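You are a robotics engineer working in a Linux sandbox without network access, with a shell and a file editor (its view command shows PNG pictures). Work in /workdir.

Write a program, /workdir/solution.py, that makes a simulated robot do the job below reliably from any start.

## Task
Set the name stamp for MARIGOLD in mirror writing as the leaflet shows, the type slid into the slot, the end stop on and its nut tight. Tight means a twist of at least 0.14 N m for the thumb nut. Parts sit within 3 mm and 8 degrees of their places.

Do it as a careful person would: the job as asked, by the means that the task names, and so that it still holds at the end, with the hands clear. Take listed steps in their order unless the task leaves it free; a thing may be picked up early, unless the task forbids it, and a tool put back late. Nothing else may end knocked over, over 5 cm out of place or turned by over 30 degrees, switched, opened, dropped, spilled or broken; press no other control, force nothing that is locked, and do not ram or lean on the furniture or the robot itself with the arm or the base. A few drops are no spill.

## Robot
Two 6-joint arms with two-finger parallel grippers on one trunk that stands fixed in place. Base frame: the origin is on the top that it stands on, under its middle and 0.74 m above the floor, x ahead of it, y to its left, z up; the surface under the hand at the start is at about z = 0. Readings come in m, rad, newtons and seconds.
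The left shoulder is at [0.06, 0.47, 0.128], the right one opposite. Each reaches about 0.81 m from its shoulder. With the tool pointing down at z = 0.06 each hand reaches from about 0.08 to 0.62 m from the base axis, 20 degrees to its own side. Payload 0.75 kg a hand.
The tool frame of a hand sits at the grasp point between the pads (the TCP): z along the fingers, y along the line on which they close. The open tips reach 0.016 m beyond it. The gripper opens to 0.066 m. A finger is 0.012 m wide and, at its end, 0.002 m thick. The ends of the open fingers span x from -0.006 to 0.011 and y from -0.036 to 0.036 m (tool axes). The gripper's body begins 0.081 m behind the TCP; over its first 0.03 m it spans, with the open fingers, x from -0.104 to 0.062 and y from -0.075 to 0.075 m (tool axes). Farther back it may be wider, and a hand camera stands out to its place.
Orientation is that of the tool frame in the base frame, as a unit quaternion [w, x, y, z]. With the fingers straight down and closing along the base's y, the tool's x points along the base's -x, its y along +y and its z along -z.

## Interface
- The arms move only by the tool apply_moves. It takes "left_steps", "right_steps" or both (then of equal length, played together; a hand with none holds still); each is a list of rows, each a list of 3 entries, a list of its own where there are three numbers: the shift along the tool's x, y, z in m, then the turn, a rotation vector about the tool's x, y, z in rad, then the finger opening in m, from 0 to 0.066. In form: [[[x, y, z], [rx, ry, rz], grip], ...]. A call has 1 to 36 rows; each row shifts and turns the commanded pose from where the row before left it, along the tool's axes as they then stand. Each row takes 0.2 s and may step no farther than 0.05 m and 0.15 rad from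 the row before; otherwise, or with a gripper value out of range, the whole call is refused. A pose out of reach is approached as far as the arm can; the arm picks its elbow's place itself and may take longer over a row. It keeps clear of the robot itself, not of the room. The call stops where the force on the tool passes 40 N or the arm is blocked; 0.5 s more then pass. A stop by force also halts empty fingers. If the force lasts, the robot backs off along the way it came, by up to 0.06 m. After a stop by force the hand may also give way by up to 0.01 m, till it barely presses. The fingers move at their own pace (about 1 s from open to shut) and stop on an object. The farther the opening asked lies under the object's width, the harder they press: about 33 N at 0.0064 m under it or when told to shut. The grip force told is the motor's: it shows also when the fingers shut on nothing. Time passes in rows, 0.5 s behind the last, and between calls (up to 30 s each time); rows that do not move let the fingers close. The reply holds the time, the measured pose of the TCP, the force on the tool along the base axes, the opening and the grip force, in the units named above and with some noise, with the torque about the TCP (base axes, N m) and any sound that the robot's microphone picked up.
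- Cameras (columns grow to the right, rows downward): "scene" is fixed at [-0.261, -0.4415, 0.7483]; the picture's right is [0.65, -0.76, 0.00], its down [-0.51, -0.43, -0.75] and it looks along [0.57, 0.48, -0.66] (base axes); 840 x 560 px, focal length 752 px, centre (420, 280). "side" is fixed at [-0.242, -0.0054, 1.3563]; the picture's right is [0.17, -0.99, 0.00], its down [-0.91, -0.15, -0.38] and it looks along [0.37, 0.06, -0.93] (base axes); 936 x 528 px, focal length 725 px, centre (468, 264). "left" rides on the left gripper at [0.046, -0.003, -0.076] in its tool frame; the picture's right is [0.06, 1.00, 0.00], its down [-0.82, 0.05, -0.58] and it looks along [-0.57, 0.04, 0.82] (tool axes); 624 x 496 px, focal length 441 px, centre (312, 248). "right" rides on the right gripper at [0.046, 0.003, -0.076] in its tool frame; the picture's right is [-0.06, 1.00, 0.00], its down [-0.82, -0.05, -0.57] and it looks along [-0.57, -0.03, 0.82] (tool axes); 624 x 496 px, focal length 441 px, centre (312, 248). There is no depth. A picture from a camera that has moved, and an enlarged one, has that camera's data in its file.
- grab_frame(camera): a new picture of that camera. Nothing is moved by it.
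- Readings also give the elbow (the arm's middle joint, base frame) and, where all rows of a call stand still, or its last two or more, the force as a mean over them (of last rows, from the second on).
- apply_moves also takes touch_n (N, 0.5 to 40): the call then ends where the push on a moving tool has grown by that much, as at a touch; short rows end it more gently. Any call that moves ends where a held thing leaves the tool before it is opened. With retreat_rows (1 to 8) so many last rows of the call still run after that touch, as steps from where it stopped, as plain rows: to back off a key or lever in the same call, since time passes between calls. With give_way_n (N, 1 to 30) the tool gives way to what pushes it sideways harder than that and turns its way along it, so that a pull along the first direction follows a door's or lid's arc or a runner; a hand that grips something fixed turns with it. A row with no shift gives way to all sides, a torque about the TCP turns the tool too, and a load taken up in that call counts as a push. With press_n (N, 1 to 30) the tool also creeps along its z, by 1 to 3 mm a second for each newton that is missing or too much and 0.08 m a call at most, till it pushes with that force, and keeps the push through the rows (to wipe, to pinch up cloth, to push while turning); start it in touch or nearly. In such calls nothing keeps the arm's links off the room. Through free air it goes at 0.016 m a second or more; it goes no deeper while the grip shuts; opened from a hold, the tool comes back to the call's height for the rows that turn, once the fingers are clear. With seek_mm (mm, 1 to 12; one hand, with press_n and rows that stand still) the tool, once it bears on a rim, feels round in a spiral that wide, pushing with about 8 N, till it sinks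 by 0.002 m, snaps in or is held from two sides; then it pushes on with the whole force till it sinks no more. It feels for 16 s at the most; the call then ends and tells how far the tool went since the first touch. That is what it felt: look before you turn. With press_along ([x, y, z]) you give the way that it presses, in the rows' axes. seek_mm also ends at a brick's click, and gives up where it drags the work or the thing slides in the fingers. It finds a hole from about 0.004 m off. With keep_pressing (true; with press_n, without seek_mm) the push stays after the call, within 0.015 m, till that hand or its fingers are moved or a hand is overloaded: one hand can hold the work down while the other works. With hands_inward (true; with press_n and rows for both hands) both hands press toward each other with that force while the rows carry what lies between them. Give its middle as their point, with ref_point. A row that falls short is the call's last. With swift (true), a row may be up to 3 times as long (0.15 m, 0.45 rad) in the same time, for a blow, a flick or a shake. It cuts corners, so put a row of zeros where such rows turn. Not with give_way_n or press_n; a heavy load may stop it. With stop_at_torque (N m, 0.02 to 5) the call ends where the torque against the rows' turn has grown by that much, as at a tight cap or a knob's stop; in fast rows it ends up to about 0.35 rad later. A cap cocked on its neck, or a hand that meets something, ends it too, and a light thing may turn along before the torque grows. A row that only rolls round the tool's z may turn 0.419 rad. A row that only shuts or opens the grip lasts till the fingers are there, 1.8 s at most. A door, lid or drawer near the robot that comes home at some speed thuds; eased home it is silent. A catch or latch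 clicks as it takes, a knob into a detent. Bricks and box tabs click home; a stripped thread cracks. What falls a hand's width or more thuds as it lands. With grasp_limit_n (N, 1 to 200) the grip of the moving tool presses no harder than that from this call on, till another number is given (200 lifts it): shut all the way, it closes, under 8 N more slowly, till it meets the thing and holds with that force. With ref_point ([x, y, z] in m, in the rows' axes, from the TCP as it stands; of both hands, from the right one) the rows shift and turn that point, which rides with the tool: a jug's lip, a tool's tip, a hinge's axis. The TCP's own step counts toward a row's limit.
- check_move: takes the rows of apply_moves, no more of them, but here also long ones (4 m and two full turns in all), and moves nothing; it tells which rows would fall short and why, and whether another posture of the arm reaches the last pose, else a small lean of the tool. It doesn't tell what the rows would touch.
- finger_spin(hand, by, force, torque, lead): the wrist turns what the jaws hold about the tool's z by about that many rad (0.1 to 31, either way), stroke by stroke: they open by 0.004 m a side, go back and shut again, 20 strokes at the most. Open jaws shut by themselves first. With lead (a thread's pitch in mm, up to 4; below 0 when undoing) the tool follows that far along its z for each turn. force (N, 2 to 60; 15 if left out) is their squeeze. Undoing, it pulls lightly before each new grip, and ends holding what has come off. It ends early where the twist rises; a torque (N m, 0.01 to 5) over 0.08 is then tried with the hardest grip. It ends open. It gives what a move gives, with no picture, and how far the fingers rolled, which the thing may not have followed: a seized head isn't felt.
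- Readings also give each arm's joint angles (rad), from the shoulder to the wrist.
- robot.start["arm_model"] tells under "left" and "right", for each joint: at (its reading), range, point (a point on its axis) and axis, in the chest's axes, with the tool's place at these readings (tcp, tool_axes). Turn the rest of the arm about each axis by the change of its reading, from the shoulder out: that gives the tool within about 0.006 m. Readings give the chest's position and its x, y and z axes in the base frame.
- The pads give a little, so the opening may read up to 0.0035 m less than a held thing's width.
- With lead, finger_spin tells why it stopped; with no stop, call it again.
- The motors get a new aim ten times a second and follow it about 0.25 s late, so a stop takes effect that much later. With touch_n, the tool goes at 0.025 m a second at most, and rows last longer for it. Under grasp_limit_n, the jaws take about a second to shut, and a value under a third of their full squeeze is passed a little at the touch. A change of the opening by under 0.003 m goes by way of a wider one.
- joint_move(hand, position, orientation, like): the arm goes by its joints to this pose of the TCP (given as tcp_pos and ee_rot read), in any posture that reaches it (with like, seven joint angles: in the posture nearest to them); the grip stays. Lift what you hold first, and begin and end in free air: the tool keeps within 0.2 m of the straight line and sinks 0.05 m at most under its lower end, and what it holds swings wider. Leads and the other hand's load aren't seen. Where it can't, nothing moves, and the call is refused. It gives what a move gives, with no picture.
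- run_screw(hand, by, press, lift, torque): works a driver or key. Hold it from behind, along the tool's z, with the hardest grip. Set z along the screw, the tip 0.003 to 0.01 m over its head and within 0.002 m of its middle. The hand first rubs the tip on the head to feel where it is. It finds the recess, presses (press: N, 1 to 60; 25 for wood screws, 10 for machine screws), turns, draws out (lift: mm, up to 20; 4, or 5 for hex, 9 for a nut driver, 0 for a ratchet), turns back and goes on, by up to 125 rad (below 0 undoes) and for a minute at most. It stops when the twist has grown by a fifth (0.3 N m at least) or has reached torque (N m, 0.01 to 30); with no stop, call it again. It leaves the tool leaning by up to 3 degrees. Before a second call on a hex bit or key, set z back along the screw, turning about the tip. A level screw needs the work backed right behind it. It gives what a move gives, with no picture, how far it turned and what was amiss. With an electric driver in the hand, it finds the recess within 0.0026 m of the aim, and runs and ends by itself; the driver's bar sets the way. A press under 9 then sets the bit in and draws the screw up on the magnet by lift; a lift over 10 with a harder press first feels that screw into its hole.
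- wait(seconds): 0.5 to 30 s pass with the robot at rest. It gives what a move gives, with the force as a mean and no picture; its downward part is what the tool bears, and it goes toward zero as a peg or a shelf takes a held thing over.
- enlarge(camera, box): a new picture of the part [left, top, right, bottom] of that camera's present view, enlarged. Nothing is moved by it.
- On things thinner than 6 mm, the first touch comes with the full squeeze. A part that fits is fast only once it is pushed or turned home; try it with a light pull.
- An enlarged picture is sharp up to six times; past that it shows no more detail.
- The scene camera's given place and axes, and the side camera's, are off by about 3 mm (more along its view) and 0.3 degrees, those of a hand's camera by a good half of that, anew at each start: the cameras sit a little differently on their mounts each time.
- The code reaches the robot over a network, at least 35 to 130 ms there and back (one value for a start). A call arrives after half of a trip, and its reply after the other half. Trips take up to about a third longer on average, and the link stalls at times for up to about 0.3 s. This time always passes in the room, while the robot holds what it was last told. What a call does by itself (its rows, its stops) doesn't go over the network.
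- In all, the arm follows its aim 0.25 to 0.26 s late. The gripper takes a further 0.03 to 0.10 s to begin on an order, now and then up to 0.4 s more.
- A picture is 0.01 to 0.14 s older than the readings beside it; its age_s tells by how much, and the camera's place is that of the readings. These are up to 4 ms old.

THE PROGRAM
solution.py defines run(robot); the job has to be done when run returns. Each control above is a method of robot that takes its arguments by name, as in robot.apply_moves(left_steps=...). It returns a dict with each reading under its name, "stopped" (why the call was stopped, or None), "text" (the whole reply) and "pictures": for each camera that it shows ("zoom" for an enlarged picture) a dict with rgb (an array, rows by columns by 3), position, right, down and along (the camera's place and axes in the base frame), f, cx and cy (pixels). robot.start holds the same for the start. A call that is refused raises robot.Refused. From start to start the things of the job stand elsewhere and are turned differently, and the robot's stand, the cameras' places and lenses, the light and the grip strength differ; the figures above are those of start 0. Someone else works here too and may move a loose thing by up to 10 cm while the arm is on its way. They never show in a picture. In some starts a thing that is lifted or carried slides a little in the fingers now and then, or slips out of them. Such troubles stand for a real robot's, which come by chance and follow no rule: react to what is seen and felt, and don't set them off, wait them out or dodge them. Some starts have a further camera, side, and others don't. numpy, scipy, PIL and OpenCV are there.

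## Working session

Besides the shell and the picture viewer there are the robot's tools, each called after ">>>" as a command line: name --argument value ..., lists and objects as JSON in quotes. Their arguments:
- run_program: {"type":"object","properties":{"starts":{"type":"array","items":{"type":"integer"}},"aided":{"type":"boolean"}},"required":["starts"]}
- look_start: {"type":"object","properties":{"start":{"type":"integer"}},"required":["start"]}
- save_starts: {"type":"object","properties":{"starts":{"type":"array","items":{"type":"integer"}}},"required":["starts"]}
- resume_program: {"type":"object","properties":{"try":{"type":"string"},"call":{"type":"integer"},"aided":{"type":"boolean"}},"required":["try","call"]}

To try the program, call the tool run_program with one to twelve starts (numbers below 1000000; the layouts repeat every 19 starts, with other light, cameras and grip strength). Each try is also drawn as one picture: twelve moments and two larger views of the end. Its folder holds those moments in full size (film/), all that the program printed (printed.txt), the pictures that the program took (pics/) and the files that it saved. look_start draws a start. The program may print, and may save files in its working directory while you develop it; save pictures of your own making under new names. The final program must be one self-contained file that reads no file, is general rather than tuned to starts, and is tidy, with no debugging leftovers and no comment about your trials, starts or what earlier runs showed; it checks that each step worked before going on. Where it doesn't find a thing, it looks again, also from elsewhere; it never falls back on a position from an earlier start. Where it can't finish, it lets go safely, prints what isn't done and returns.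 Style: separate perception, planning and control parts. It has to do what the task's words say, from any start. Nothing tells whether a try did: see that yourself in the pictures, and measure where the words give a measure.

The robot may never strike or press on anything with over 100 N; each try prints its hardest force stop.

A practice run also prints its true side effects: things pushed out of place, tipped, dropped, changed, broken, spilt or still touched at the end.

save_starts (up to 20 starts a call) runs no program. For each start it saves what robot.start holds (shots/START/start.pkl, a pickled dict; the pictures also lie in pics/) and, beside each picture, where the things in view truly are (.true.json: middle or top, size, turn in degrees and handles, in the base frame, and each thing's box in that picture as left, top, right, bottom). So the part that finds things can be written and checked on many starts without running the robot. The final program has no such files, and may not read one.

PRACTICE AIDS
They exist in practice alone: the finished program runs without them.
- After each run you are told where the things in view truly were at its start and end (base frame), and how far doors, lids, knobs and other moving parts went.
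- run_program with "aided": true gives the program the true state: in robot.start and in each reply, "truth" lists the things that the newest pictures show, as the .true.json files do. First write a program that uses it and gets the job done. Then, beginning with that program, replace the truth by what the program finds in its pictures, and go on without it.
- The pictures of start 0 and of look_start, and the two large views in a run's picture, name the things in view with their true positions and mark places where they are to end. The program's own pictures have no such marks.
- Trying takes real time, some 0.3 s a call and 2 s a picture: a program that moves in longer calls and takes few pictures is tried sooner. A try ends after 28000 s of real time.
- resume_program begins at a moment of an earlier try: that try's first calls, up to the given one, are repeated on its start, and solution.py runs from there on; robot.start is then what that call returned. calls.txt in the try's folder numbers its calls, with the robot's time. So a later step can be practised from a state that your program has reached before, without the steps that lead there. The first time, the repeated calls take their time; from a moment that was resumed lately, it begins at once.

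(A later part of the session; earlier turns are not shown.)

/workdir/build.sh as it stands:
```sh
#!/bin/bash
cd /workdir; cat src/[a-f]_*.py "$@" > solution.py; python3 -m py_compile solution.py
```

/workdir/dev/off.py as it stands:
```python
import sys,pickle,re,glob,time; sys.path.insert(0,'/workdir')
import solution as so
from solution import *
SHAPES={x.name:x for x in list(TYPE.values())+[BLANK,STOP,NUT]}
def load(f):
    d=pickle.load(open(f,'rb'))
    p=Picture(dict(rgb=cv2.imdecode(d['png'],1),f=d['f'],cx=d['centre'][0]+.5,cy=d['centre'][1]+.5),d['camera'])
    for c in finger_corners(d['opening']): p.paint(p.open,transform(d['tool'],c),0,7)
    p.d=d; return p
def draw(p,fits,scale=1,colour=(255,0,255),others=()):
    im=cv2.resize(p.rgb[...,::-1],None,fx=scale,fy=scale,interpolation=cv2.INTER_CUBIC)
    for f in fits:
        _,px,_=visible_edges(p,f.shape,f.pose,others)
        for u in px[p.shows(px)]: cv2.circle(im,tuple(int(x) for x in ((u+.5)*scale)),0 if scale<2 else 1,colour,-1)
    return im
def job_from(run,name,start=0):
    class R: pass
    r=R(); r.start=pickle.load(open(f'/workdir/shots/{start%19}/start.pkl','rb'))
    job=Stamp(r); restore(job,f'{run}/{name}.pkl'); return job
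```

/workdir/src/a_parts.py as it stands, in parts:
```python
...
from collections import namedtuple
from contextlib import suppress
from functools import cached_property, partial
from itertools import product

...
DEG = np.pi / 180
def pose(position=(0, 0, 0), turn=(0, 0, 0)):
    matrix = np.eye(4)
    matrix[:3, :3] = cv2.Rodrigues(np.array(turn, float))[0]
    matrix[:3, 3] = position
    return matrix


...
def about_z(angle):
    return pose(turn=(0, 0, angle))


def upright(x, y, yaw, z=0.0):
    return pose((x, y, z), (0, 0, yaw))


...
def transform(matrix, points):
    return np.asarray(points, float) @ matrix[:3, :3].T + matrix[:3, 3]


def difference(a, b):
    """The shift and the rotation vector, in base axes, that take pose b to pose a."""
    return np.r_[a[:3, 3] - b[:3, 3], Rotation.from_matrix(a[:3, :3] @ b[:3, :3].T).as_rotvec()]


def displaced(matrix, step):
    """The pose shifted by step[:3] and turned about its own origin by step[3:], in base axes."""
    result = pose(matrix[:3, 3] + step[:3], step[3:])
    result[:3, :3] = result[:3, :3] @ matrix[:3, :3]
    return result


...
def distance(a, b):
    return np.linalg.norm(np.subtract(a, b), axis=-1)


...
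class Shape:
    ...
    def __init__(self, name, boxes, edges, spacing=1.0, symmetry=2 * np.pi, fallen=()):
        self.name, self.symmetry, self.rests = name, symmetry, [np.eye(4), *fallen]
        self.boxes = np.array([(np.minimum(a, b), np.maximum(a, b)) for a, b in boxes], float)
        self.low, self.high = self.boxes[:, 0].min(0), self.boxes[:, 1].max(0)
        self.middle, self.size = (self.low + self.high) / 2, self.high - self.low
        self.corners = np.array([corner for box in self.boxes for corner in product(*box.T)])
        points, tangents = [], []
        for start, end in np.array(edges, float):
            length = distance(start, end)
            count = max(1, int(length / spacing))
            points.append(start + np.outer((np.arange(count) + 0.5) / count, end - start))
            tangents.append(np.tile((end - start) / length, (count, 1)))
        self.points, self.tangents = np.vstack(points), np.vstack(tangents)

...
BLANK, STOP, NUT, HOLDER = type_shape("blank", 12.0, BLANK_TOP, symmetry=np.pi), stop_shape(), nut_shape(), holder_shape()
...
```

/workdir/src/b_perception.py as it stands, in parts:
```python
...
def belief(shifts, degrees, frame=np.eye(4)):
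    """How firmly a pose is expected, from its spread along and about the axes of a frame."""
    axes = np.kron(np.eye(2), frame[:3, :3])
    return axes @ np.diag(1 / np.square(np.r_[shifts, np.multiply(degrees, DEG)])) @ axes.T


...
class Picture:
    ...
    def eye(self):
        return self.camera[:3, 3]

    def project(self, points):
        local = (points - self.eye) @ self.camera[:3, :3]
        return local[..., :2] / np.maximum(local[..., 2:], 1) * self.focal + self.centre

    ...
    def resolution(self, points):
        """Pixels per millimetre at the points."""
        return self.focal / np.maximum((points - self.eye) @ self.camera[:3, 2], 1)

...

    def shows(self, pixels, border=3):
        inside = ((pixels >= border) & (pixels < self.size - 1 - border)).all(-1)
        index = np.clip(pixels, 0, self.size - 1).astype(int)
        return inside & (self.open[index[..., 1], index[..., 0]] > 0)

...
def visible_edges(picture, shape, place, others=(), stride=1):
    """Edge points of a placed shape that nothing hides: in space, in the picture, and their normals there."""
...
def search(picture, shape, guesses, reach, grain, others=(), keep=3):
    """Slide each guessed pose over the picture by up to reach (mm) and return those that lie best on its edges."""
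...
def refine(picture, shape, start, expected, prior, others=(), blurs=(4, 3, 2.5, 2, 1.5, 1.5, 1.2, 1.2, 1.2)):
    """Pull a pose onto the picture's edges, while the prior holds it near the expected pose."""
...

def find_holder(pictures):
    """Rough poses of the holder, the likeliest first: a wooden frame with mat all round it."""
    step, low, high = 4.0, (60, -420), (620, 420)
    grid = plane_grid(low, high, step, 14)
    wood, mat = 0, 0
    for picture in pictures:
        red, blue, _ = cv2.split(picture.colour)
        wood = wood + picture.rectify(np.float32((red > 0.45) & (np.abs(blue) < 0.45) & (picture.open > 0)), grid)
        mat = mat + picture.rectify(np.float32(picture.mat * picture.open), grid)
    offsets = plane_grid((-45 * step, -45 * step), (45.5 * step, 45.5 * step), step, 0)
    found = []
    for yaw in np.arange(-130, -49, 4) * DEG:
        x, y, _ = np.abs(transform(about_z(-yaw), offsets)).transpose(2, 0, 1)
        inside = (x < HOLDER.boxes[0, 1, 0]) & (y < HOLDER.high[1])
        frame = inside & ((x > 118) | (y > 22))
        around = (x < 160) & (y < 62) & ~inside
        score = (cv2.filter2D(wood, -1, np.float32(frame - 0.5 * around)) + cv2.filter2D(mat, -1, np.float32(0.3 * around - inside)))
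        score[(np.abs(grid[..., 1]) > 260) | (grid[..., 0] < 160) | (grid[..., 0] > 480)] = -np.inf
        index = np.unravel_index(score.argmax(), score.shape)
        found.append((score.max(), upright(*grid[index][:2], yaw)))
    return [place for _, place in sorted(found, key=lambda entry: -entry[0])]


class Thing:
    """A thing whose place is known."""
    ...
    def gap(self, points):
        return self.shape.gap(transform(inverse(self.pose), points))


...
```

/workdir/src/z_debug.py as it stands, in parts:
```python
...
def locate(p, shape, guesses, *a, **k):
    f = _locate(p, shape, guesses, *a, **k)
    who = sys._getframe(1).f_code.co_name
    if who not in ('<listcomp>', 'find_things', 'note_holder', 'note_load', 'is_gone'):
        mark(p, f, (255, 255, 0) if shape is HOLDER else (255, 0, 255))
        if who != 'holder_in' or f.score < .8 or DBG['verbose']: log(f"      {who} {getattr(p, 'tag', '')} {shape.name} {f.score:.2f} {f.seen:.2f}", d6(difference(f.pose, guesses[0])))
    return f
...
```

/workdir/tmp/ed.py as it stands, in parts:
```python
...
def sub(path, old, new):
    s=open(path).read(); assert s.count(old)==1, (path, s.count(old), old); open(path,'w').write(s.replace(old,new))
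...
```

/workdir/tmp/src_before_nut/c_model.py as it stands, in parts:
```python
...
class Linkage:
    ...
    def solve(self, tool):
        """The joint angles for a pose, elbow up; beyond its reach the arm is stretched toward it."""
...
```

View /workdir/tmp/m3.png

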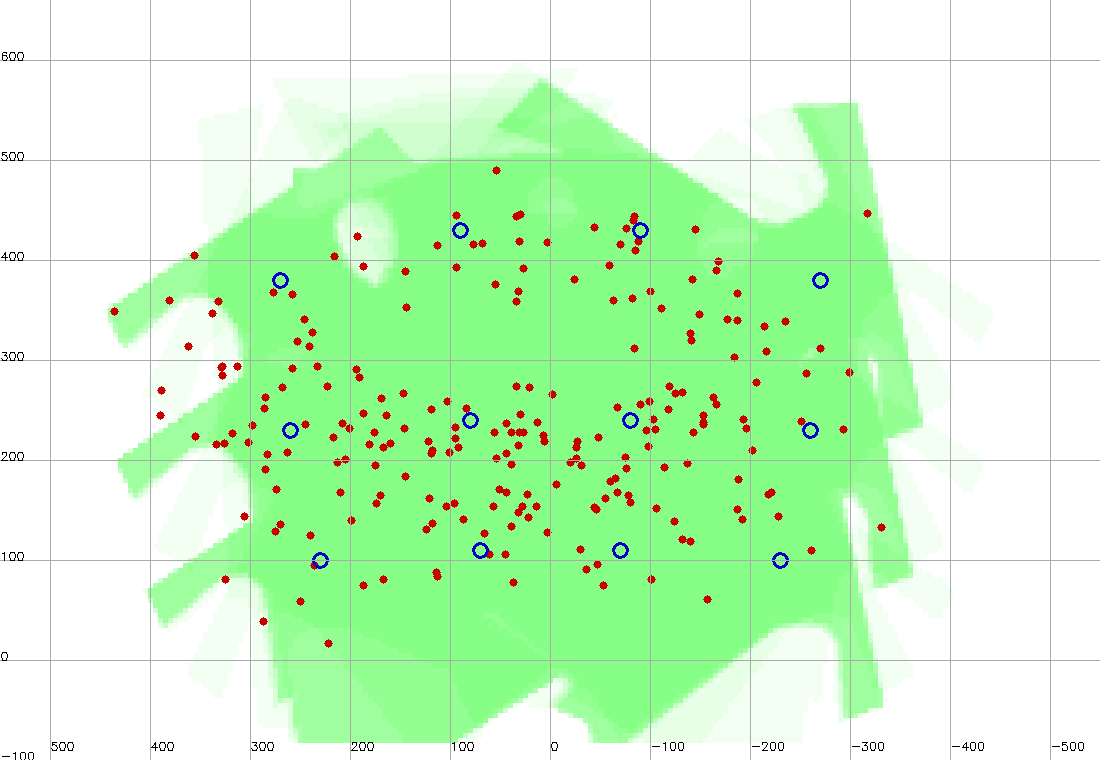

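```bash
cd /workdir && cp -r src tmp/src_016 && cat tmp/ed.py && cat > tmp/e1.py <<'EOF'
import sys; sys.path.insert(0,'/workdir/tmp')
from ed import *
sub(B,'''    def shows(self, pixels, border=3):''','''    def without(self, things):
        """A copy in which the edges that known things account for are blocked out."""
        rest = copy(self)
        edges = np.zeros_like(self.open)
        for thing in things:
            _, pixels, normals = visible_edges(self, thing.shape, thing.pose)
            half = normals[:, ::-1] * (1, -1) * 0.5 * thing.shape.spacing * self.resolution(thing.middle)
            cv2.polylines(edges, list(np.clip(np.stack([pixels - half, pixels + half], 1), -999, 9999).round().astype(np.int32)), False, 1, 3)
        rest.open, rest._edge_maps = self.open * (1 - edges), {}
        return rest

    def shows(self, pixels, border=3):''')
sub(A,"from contextlib import suppress\n","from contextlib import suppress\nfrom copy import copy\n")
sub(A,"self.name, self.symmetry, self.rests = name, symmetry, [np.eye(4), *fallen]","self.name, self.spacing, self.symmetry, self.rests = name, spacing, symmetry, [np.eye(4), *fallen]")
sub(B,'''def find_holder(pictures):''','''def rested(shape, place, eye, supports):
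    """The pose moved along the line of sight to where the shape first meets the table or one of the supports."""
    middle, outline = transform(place, shape.middle), transform(place, shape.points[::4])
    sight = (middle - eye) / (eye[2] - middle[2])
    lowest = transform(place, shape.corners)[:, 2].min()
    for depth in np.arange(lowest - 50, lowest, 1.0):
        if min(thing.gap(outline + depth * sight).min() for thing in supports) < -0.5:
            return pose(depth * sight) @ place
    return pose(lowest * sight) @ place


def agreement(pictures, shape, place, others):
    """Fit a shape near a pose in several pictures: how well it does in them all, and the pose that they agree on."""
    fits = []
    for picture in pictures:
        fits.append(locate(picture, shape, [place], 7, belief((3, 3, 3), (2, 2, 2)), others, 0.5, keep=1))
    fits = [fit for fit in fits if fit.seen > 0.5]
    if len(fits) < 2:
        return 0.0, place
    weights = [np.linalg.inv(np.linalg.inv(fit.information + 1e-3 * np.eye(6)) + np.diag([1.0] * 3 + [1e-4] * 3)) for fit in fits]
    step = np.linalg.solve(sum(weights), sum(weight @ difference(fit.pose, place) for weight, fit in zip(weights, fits)))
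    return np.mean([fit.score for fit in fits]), displaced(place, step)


def find_fallen(pictures, shape, spot, reach, turns, known, supports):
    """Poses near a spot at which a shape, turned in one of these ways, lies in all pictures; as (score, pose), the best first."""
    guesses = [pose(spot) @ turn @ pose(-shape.middle) for turn in turns]
    found = []
    for picture in pictures:
        for start, _ in search(picture.without(known), shape, guesses, reach, 0.9, keep=6):
            place = rested(shape, start, picture.eye, supports)
            place = refine(picture, shape, place, place, belief((3, 3, 2), (6, 6, 6)), supports).pose
            if all(distance(place[:3, 3], other[:3, 3]) > 3 or distance(difference(place, other)[3:], 0) > 8 * DEG for _, other in found):
                found.append(agreement(pictures, shape, place, supports))
    best = sorted(found, key=lambda entry: -entry[0])[:5]
    return sorted((agreement(pictures, shape, place, supports) for _, place in best), key=lambda entry: -entry[0])


def find_holder(pictures):''')
EOF
python3 tmp/e1.py && ./build.sh src/z_debug.py && cat > dev/fallen.py <<'EOF'
import sys; sys.path.insert(0,'/workdir/dev')
from off import *
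def rest_turns(shape): return [about_z(y)@r for r in shape.rests for y in np.arange(0,360,10)*DEG]
def test(run,state,pics,name,spot,reach=20,turns=None):
    d=pickle.load(open(f'{run}/{state}.pkl','rb'))
    holder=Thing(HOLDER,upright(*d['values'][-3:])); fixed=[holder]+[Thing(SHAPES[n],p) for n,p in d['set']]
    loose=[Thing(SHAPES[n],p) for n,p in d['loose'] if n!=name]
    ps=[load(f'{run}/p{n:03d}.pkl') for n in pics]; shape=SHAPES[name]; t=time.time()
    res=find_fallen(ps,shape,np.array(spot,float),reach,turns or rest_turns(shape),fixed+loose,fixed)
    print(run,name,f'{time.time()-t:.1f}s')
    for s,p in res: print(f'   {s:.2f}',transform(p,shape.middle),'up in shape',p[2,:3],'low',transform(p,shape.corners)[:,2].min().round(1))
    tiles=[]
    for p in ps:
        f=locate(p,shape,[res[0][1]],5,belief((3,3,3),(1,1,1)),fixed,.5); im=draw(p,[f],3); u=(p.project(transform(f.pose,shape.middle))*3).astype(int)
        im=np.pad(im,((200,200),(200,200),(0,0))); tiles.append(im[u[1]+60:u[1]+340,u[0]+60:u[0]+340])
    return tiles
if __name__=='__main__':
    rows=[test('runs/016_start4','at_set_type7',(108,109,110),'letter A',(310,-115,10)),
      test('runs/015_start0','at_put_stop',(131,132,133),'end stop',eval(sys.argv[1]),30),
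      test('runs/016_start9','at_set_type9',(42,151,156),'blank',(190,36,10))]
    cv2.imwrite('tmp/m.png',np.vstack([np.hstack(r) for r in rows]))
EOF
grep -n "inspect" runs/015_start0/log.txt | head -4; python3 - <<'EOF'
import pickle
d=pickle.load(open('/workdir/runs/015_start0/end.pkl','rb')); print(d['strays'], [(n,p[:3,3]) for n,p in d['loose']])
EOF
```

```text
A,B,C,D,E,F,Z=['/workdir/src/%s.py'%n for n in ('a_parts','b_perception','c_model','d_planning','e_control','f_job','z_debug')]
def sub(path, old, new):
    s=open(path).read(); assert s.count(old)==1, (path, s.count(old), old); open(path,'w').write(s.replace(old,new))
def between(path, start, end, new):
    s=open(path).read(); assert s.count(start)==1,(start,s.count(start)); a=s.index(start); b=s.index(end,a+1) if end else len(s); open(path,'w').write(s[:a]+new+s[b:])
338:[372]   inspect right [206.5  42.6] p131
340:[374]   inspect right [206.5  42.6] p132
342:[376]   inspect right [206.5  42.6] p133
344:[380]   inspect left [430  90] p134
[array([153.21986227, 424.55985557,  10.        ]), array([ 67.88235803, 370.44073272,  10.        ]), array([430.64645756, 124.9048416 ,  10.        ]), array([498.30688953, 131.33490576,  10.        ]), array([ 553.93061095, -243.34613378,   10.        ]), array([  89.53116273, -372.67195468,   10.        ]), array([ -8.96233335, -43.6815628 ,  10.        ]), array([533.87408488, -37.88012522,  10.        ]), array([447.52440637, 162.98962552,  10.        ]), array([-96.8033111 , 213.88471351,  10.        ]), array([-32.01404149, -58.55478413,  10.        ]), array([ 29.9016756 , -36.00140998,  10.        ]), array([41.786266  ,  5.91684075, 10.        ]), array([-54.144671  , -51.38036442,  10.        ]), array([429.21094718, 272.52808385,  10.        ]), array([-51.13870403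, -25.07422074,  10.        ]), array([529.24882841,  33.19296181,  10.        ]), array([ 371.95003791, -433.11143168,   10.        ]), array([ 127.43403522, -401.02375437,   10.        ]), array([ 179.48113667, -436.91284981,   10.        ]), array([ 349.02654386, -427.8400523 ,   10.        ]), array([ 422.48199356, -448.48283119,   10.        ]), array([  26.7713263 , -374.12328581,   10.        ]), array([ 246.99867312, -432.64538053,   10.        ]), array([ 301.19888986, -429.38501089,   10.        ]), array([154.87938441,  52.84808368,  10.        ])] [('letter E', array([ 3.89832486e+02,  2.77003436e+02, -7.38640574e-02])), ('thumb nut', array([1.82033101e+02, 1.43245491e+02, 8.04609750e-03])), ('letter N', array([ 3.86525858e+02, -2.42296792e+02, -5.97348392e-02]))]
```

```bash
cd /workdir && python3 dev/fallen.py "(155,53,10)"
```

```text
runs/016_start4 letter A 5.5s
   0.85 [ 309.8 -121.9    6.9] up in shape [-0.  -1.  -0.2] low -4.5
   0.83 [ 309.9 -121.7    7.9] up in shape [ 0.   1.  -0.2] low -3.5
   0.65 [ 314.2 -123.2    3.7] up in shape [ 0.  -0.1 -1. ] low -9.1
   0.65 [ 314.1 -123.2    3.8] up in shape [ 0. -0. -1.] low -8.9
   0.65 [ 314.2 -123.2    3.9] up in shape [ 0.  -0.1 -1. ] low -9.0
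runs/015_start0 end stop 5.1s
   0.90 [158.1  41.4   7.1] up in shape [-0.3  0.  -0.9] low 0.8
   0.87 [156.   39.7   4.4] up in shape [ 0.1  0.2 -1. ] low -10.1
   0.85 [156.  40.   4.] up in shape [ 0.1  0.2 -1. ] low -9.4
   0.84 [156.3  40.    4.6] up in shape [ 0.1  0.1 -1. ] low -8.2
   0.81 [156.9  43.7   9.6] up in shape [-0.1  0.2  1. ] low -3.5
runs/016_start9 blank 2.0s
   0.53 [188.4  37.9  21.8] up in shape [ 0.2 -0.9 -0.4] low 8.6
   0.52 [188.4  38.   21.7] up in shape [-0.2  0.9 -0.4] low 8.5
   0.29 [173.   35.7   9.4] up in shape [-0.1  1.  -0.1] low -3.4
   0.29 [173.   36.3   9.5] up in shape [ 0.  -1.  -0.1] low -3.1
   0.29 [172.9  36.5  10.3] up in shape [-0.   1.  -0.1] low -2.4Traceback (most recent call last):
  File "/workdir/dev/fallen.py", line 21, in <module>
    cv2.imwrite('tmp/m.png',np.vstack([np.hstack(r) for r in rows]))
                            ~~~~~~~~~^^^^^^^^^^^^^^^^^^^^^^^^^^^^^^
    return _nx.concatenate(arrs, 0, dtype=dtype, casting=casting)
           ~~~~~~~~~~~~~~~^^^^^^^^^^^^^^^^^^^^^^^^^^^^^^^^^^^^^^^
ValueError: all the input array dimensions except for the concatenation axis must match exactly, but along dimension 1, the array at index 0 has size 840 and the array at index 2 has size 560
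```

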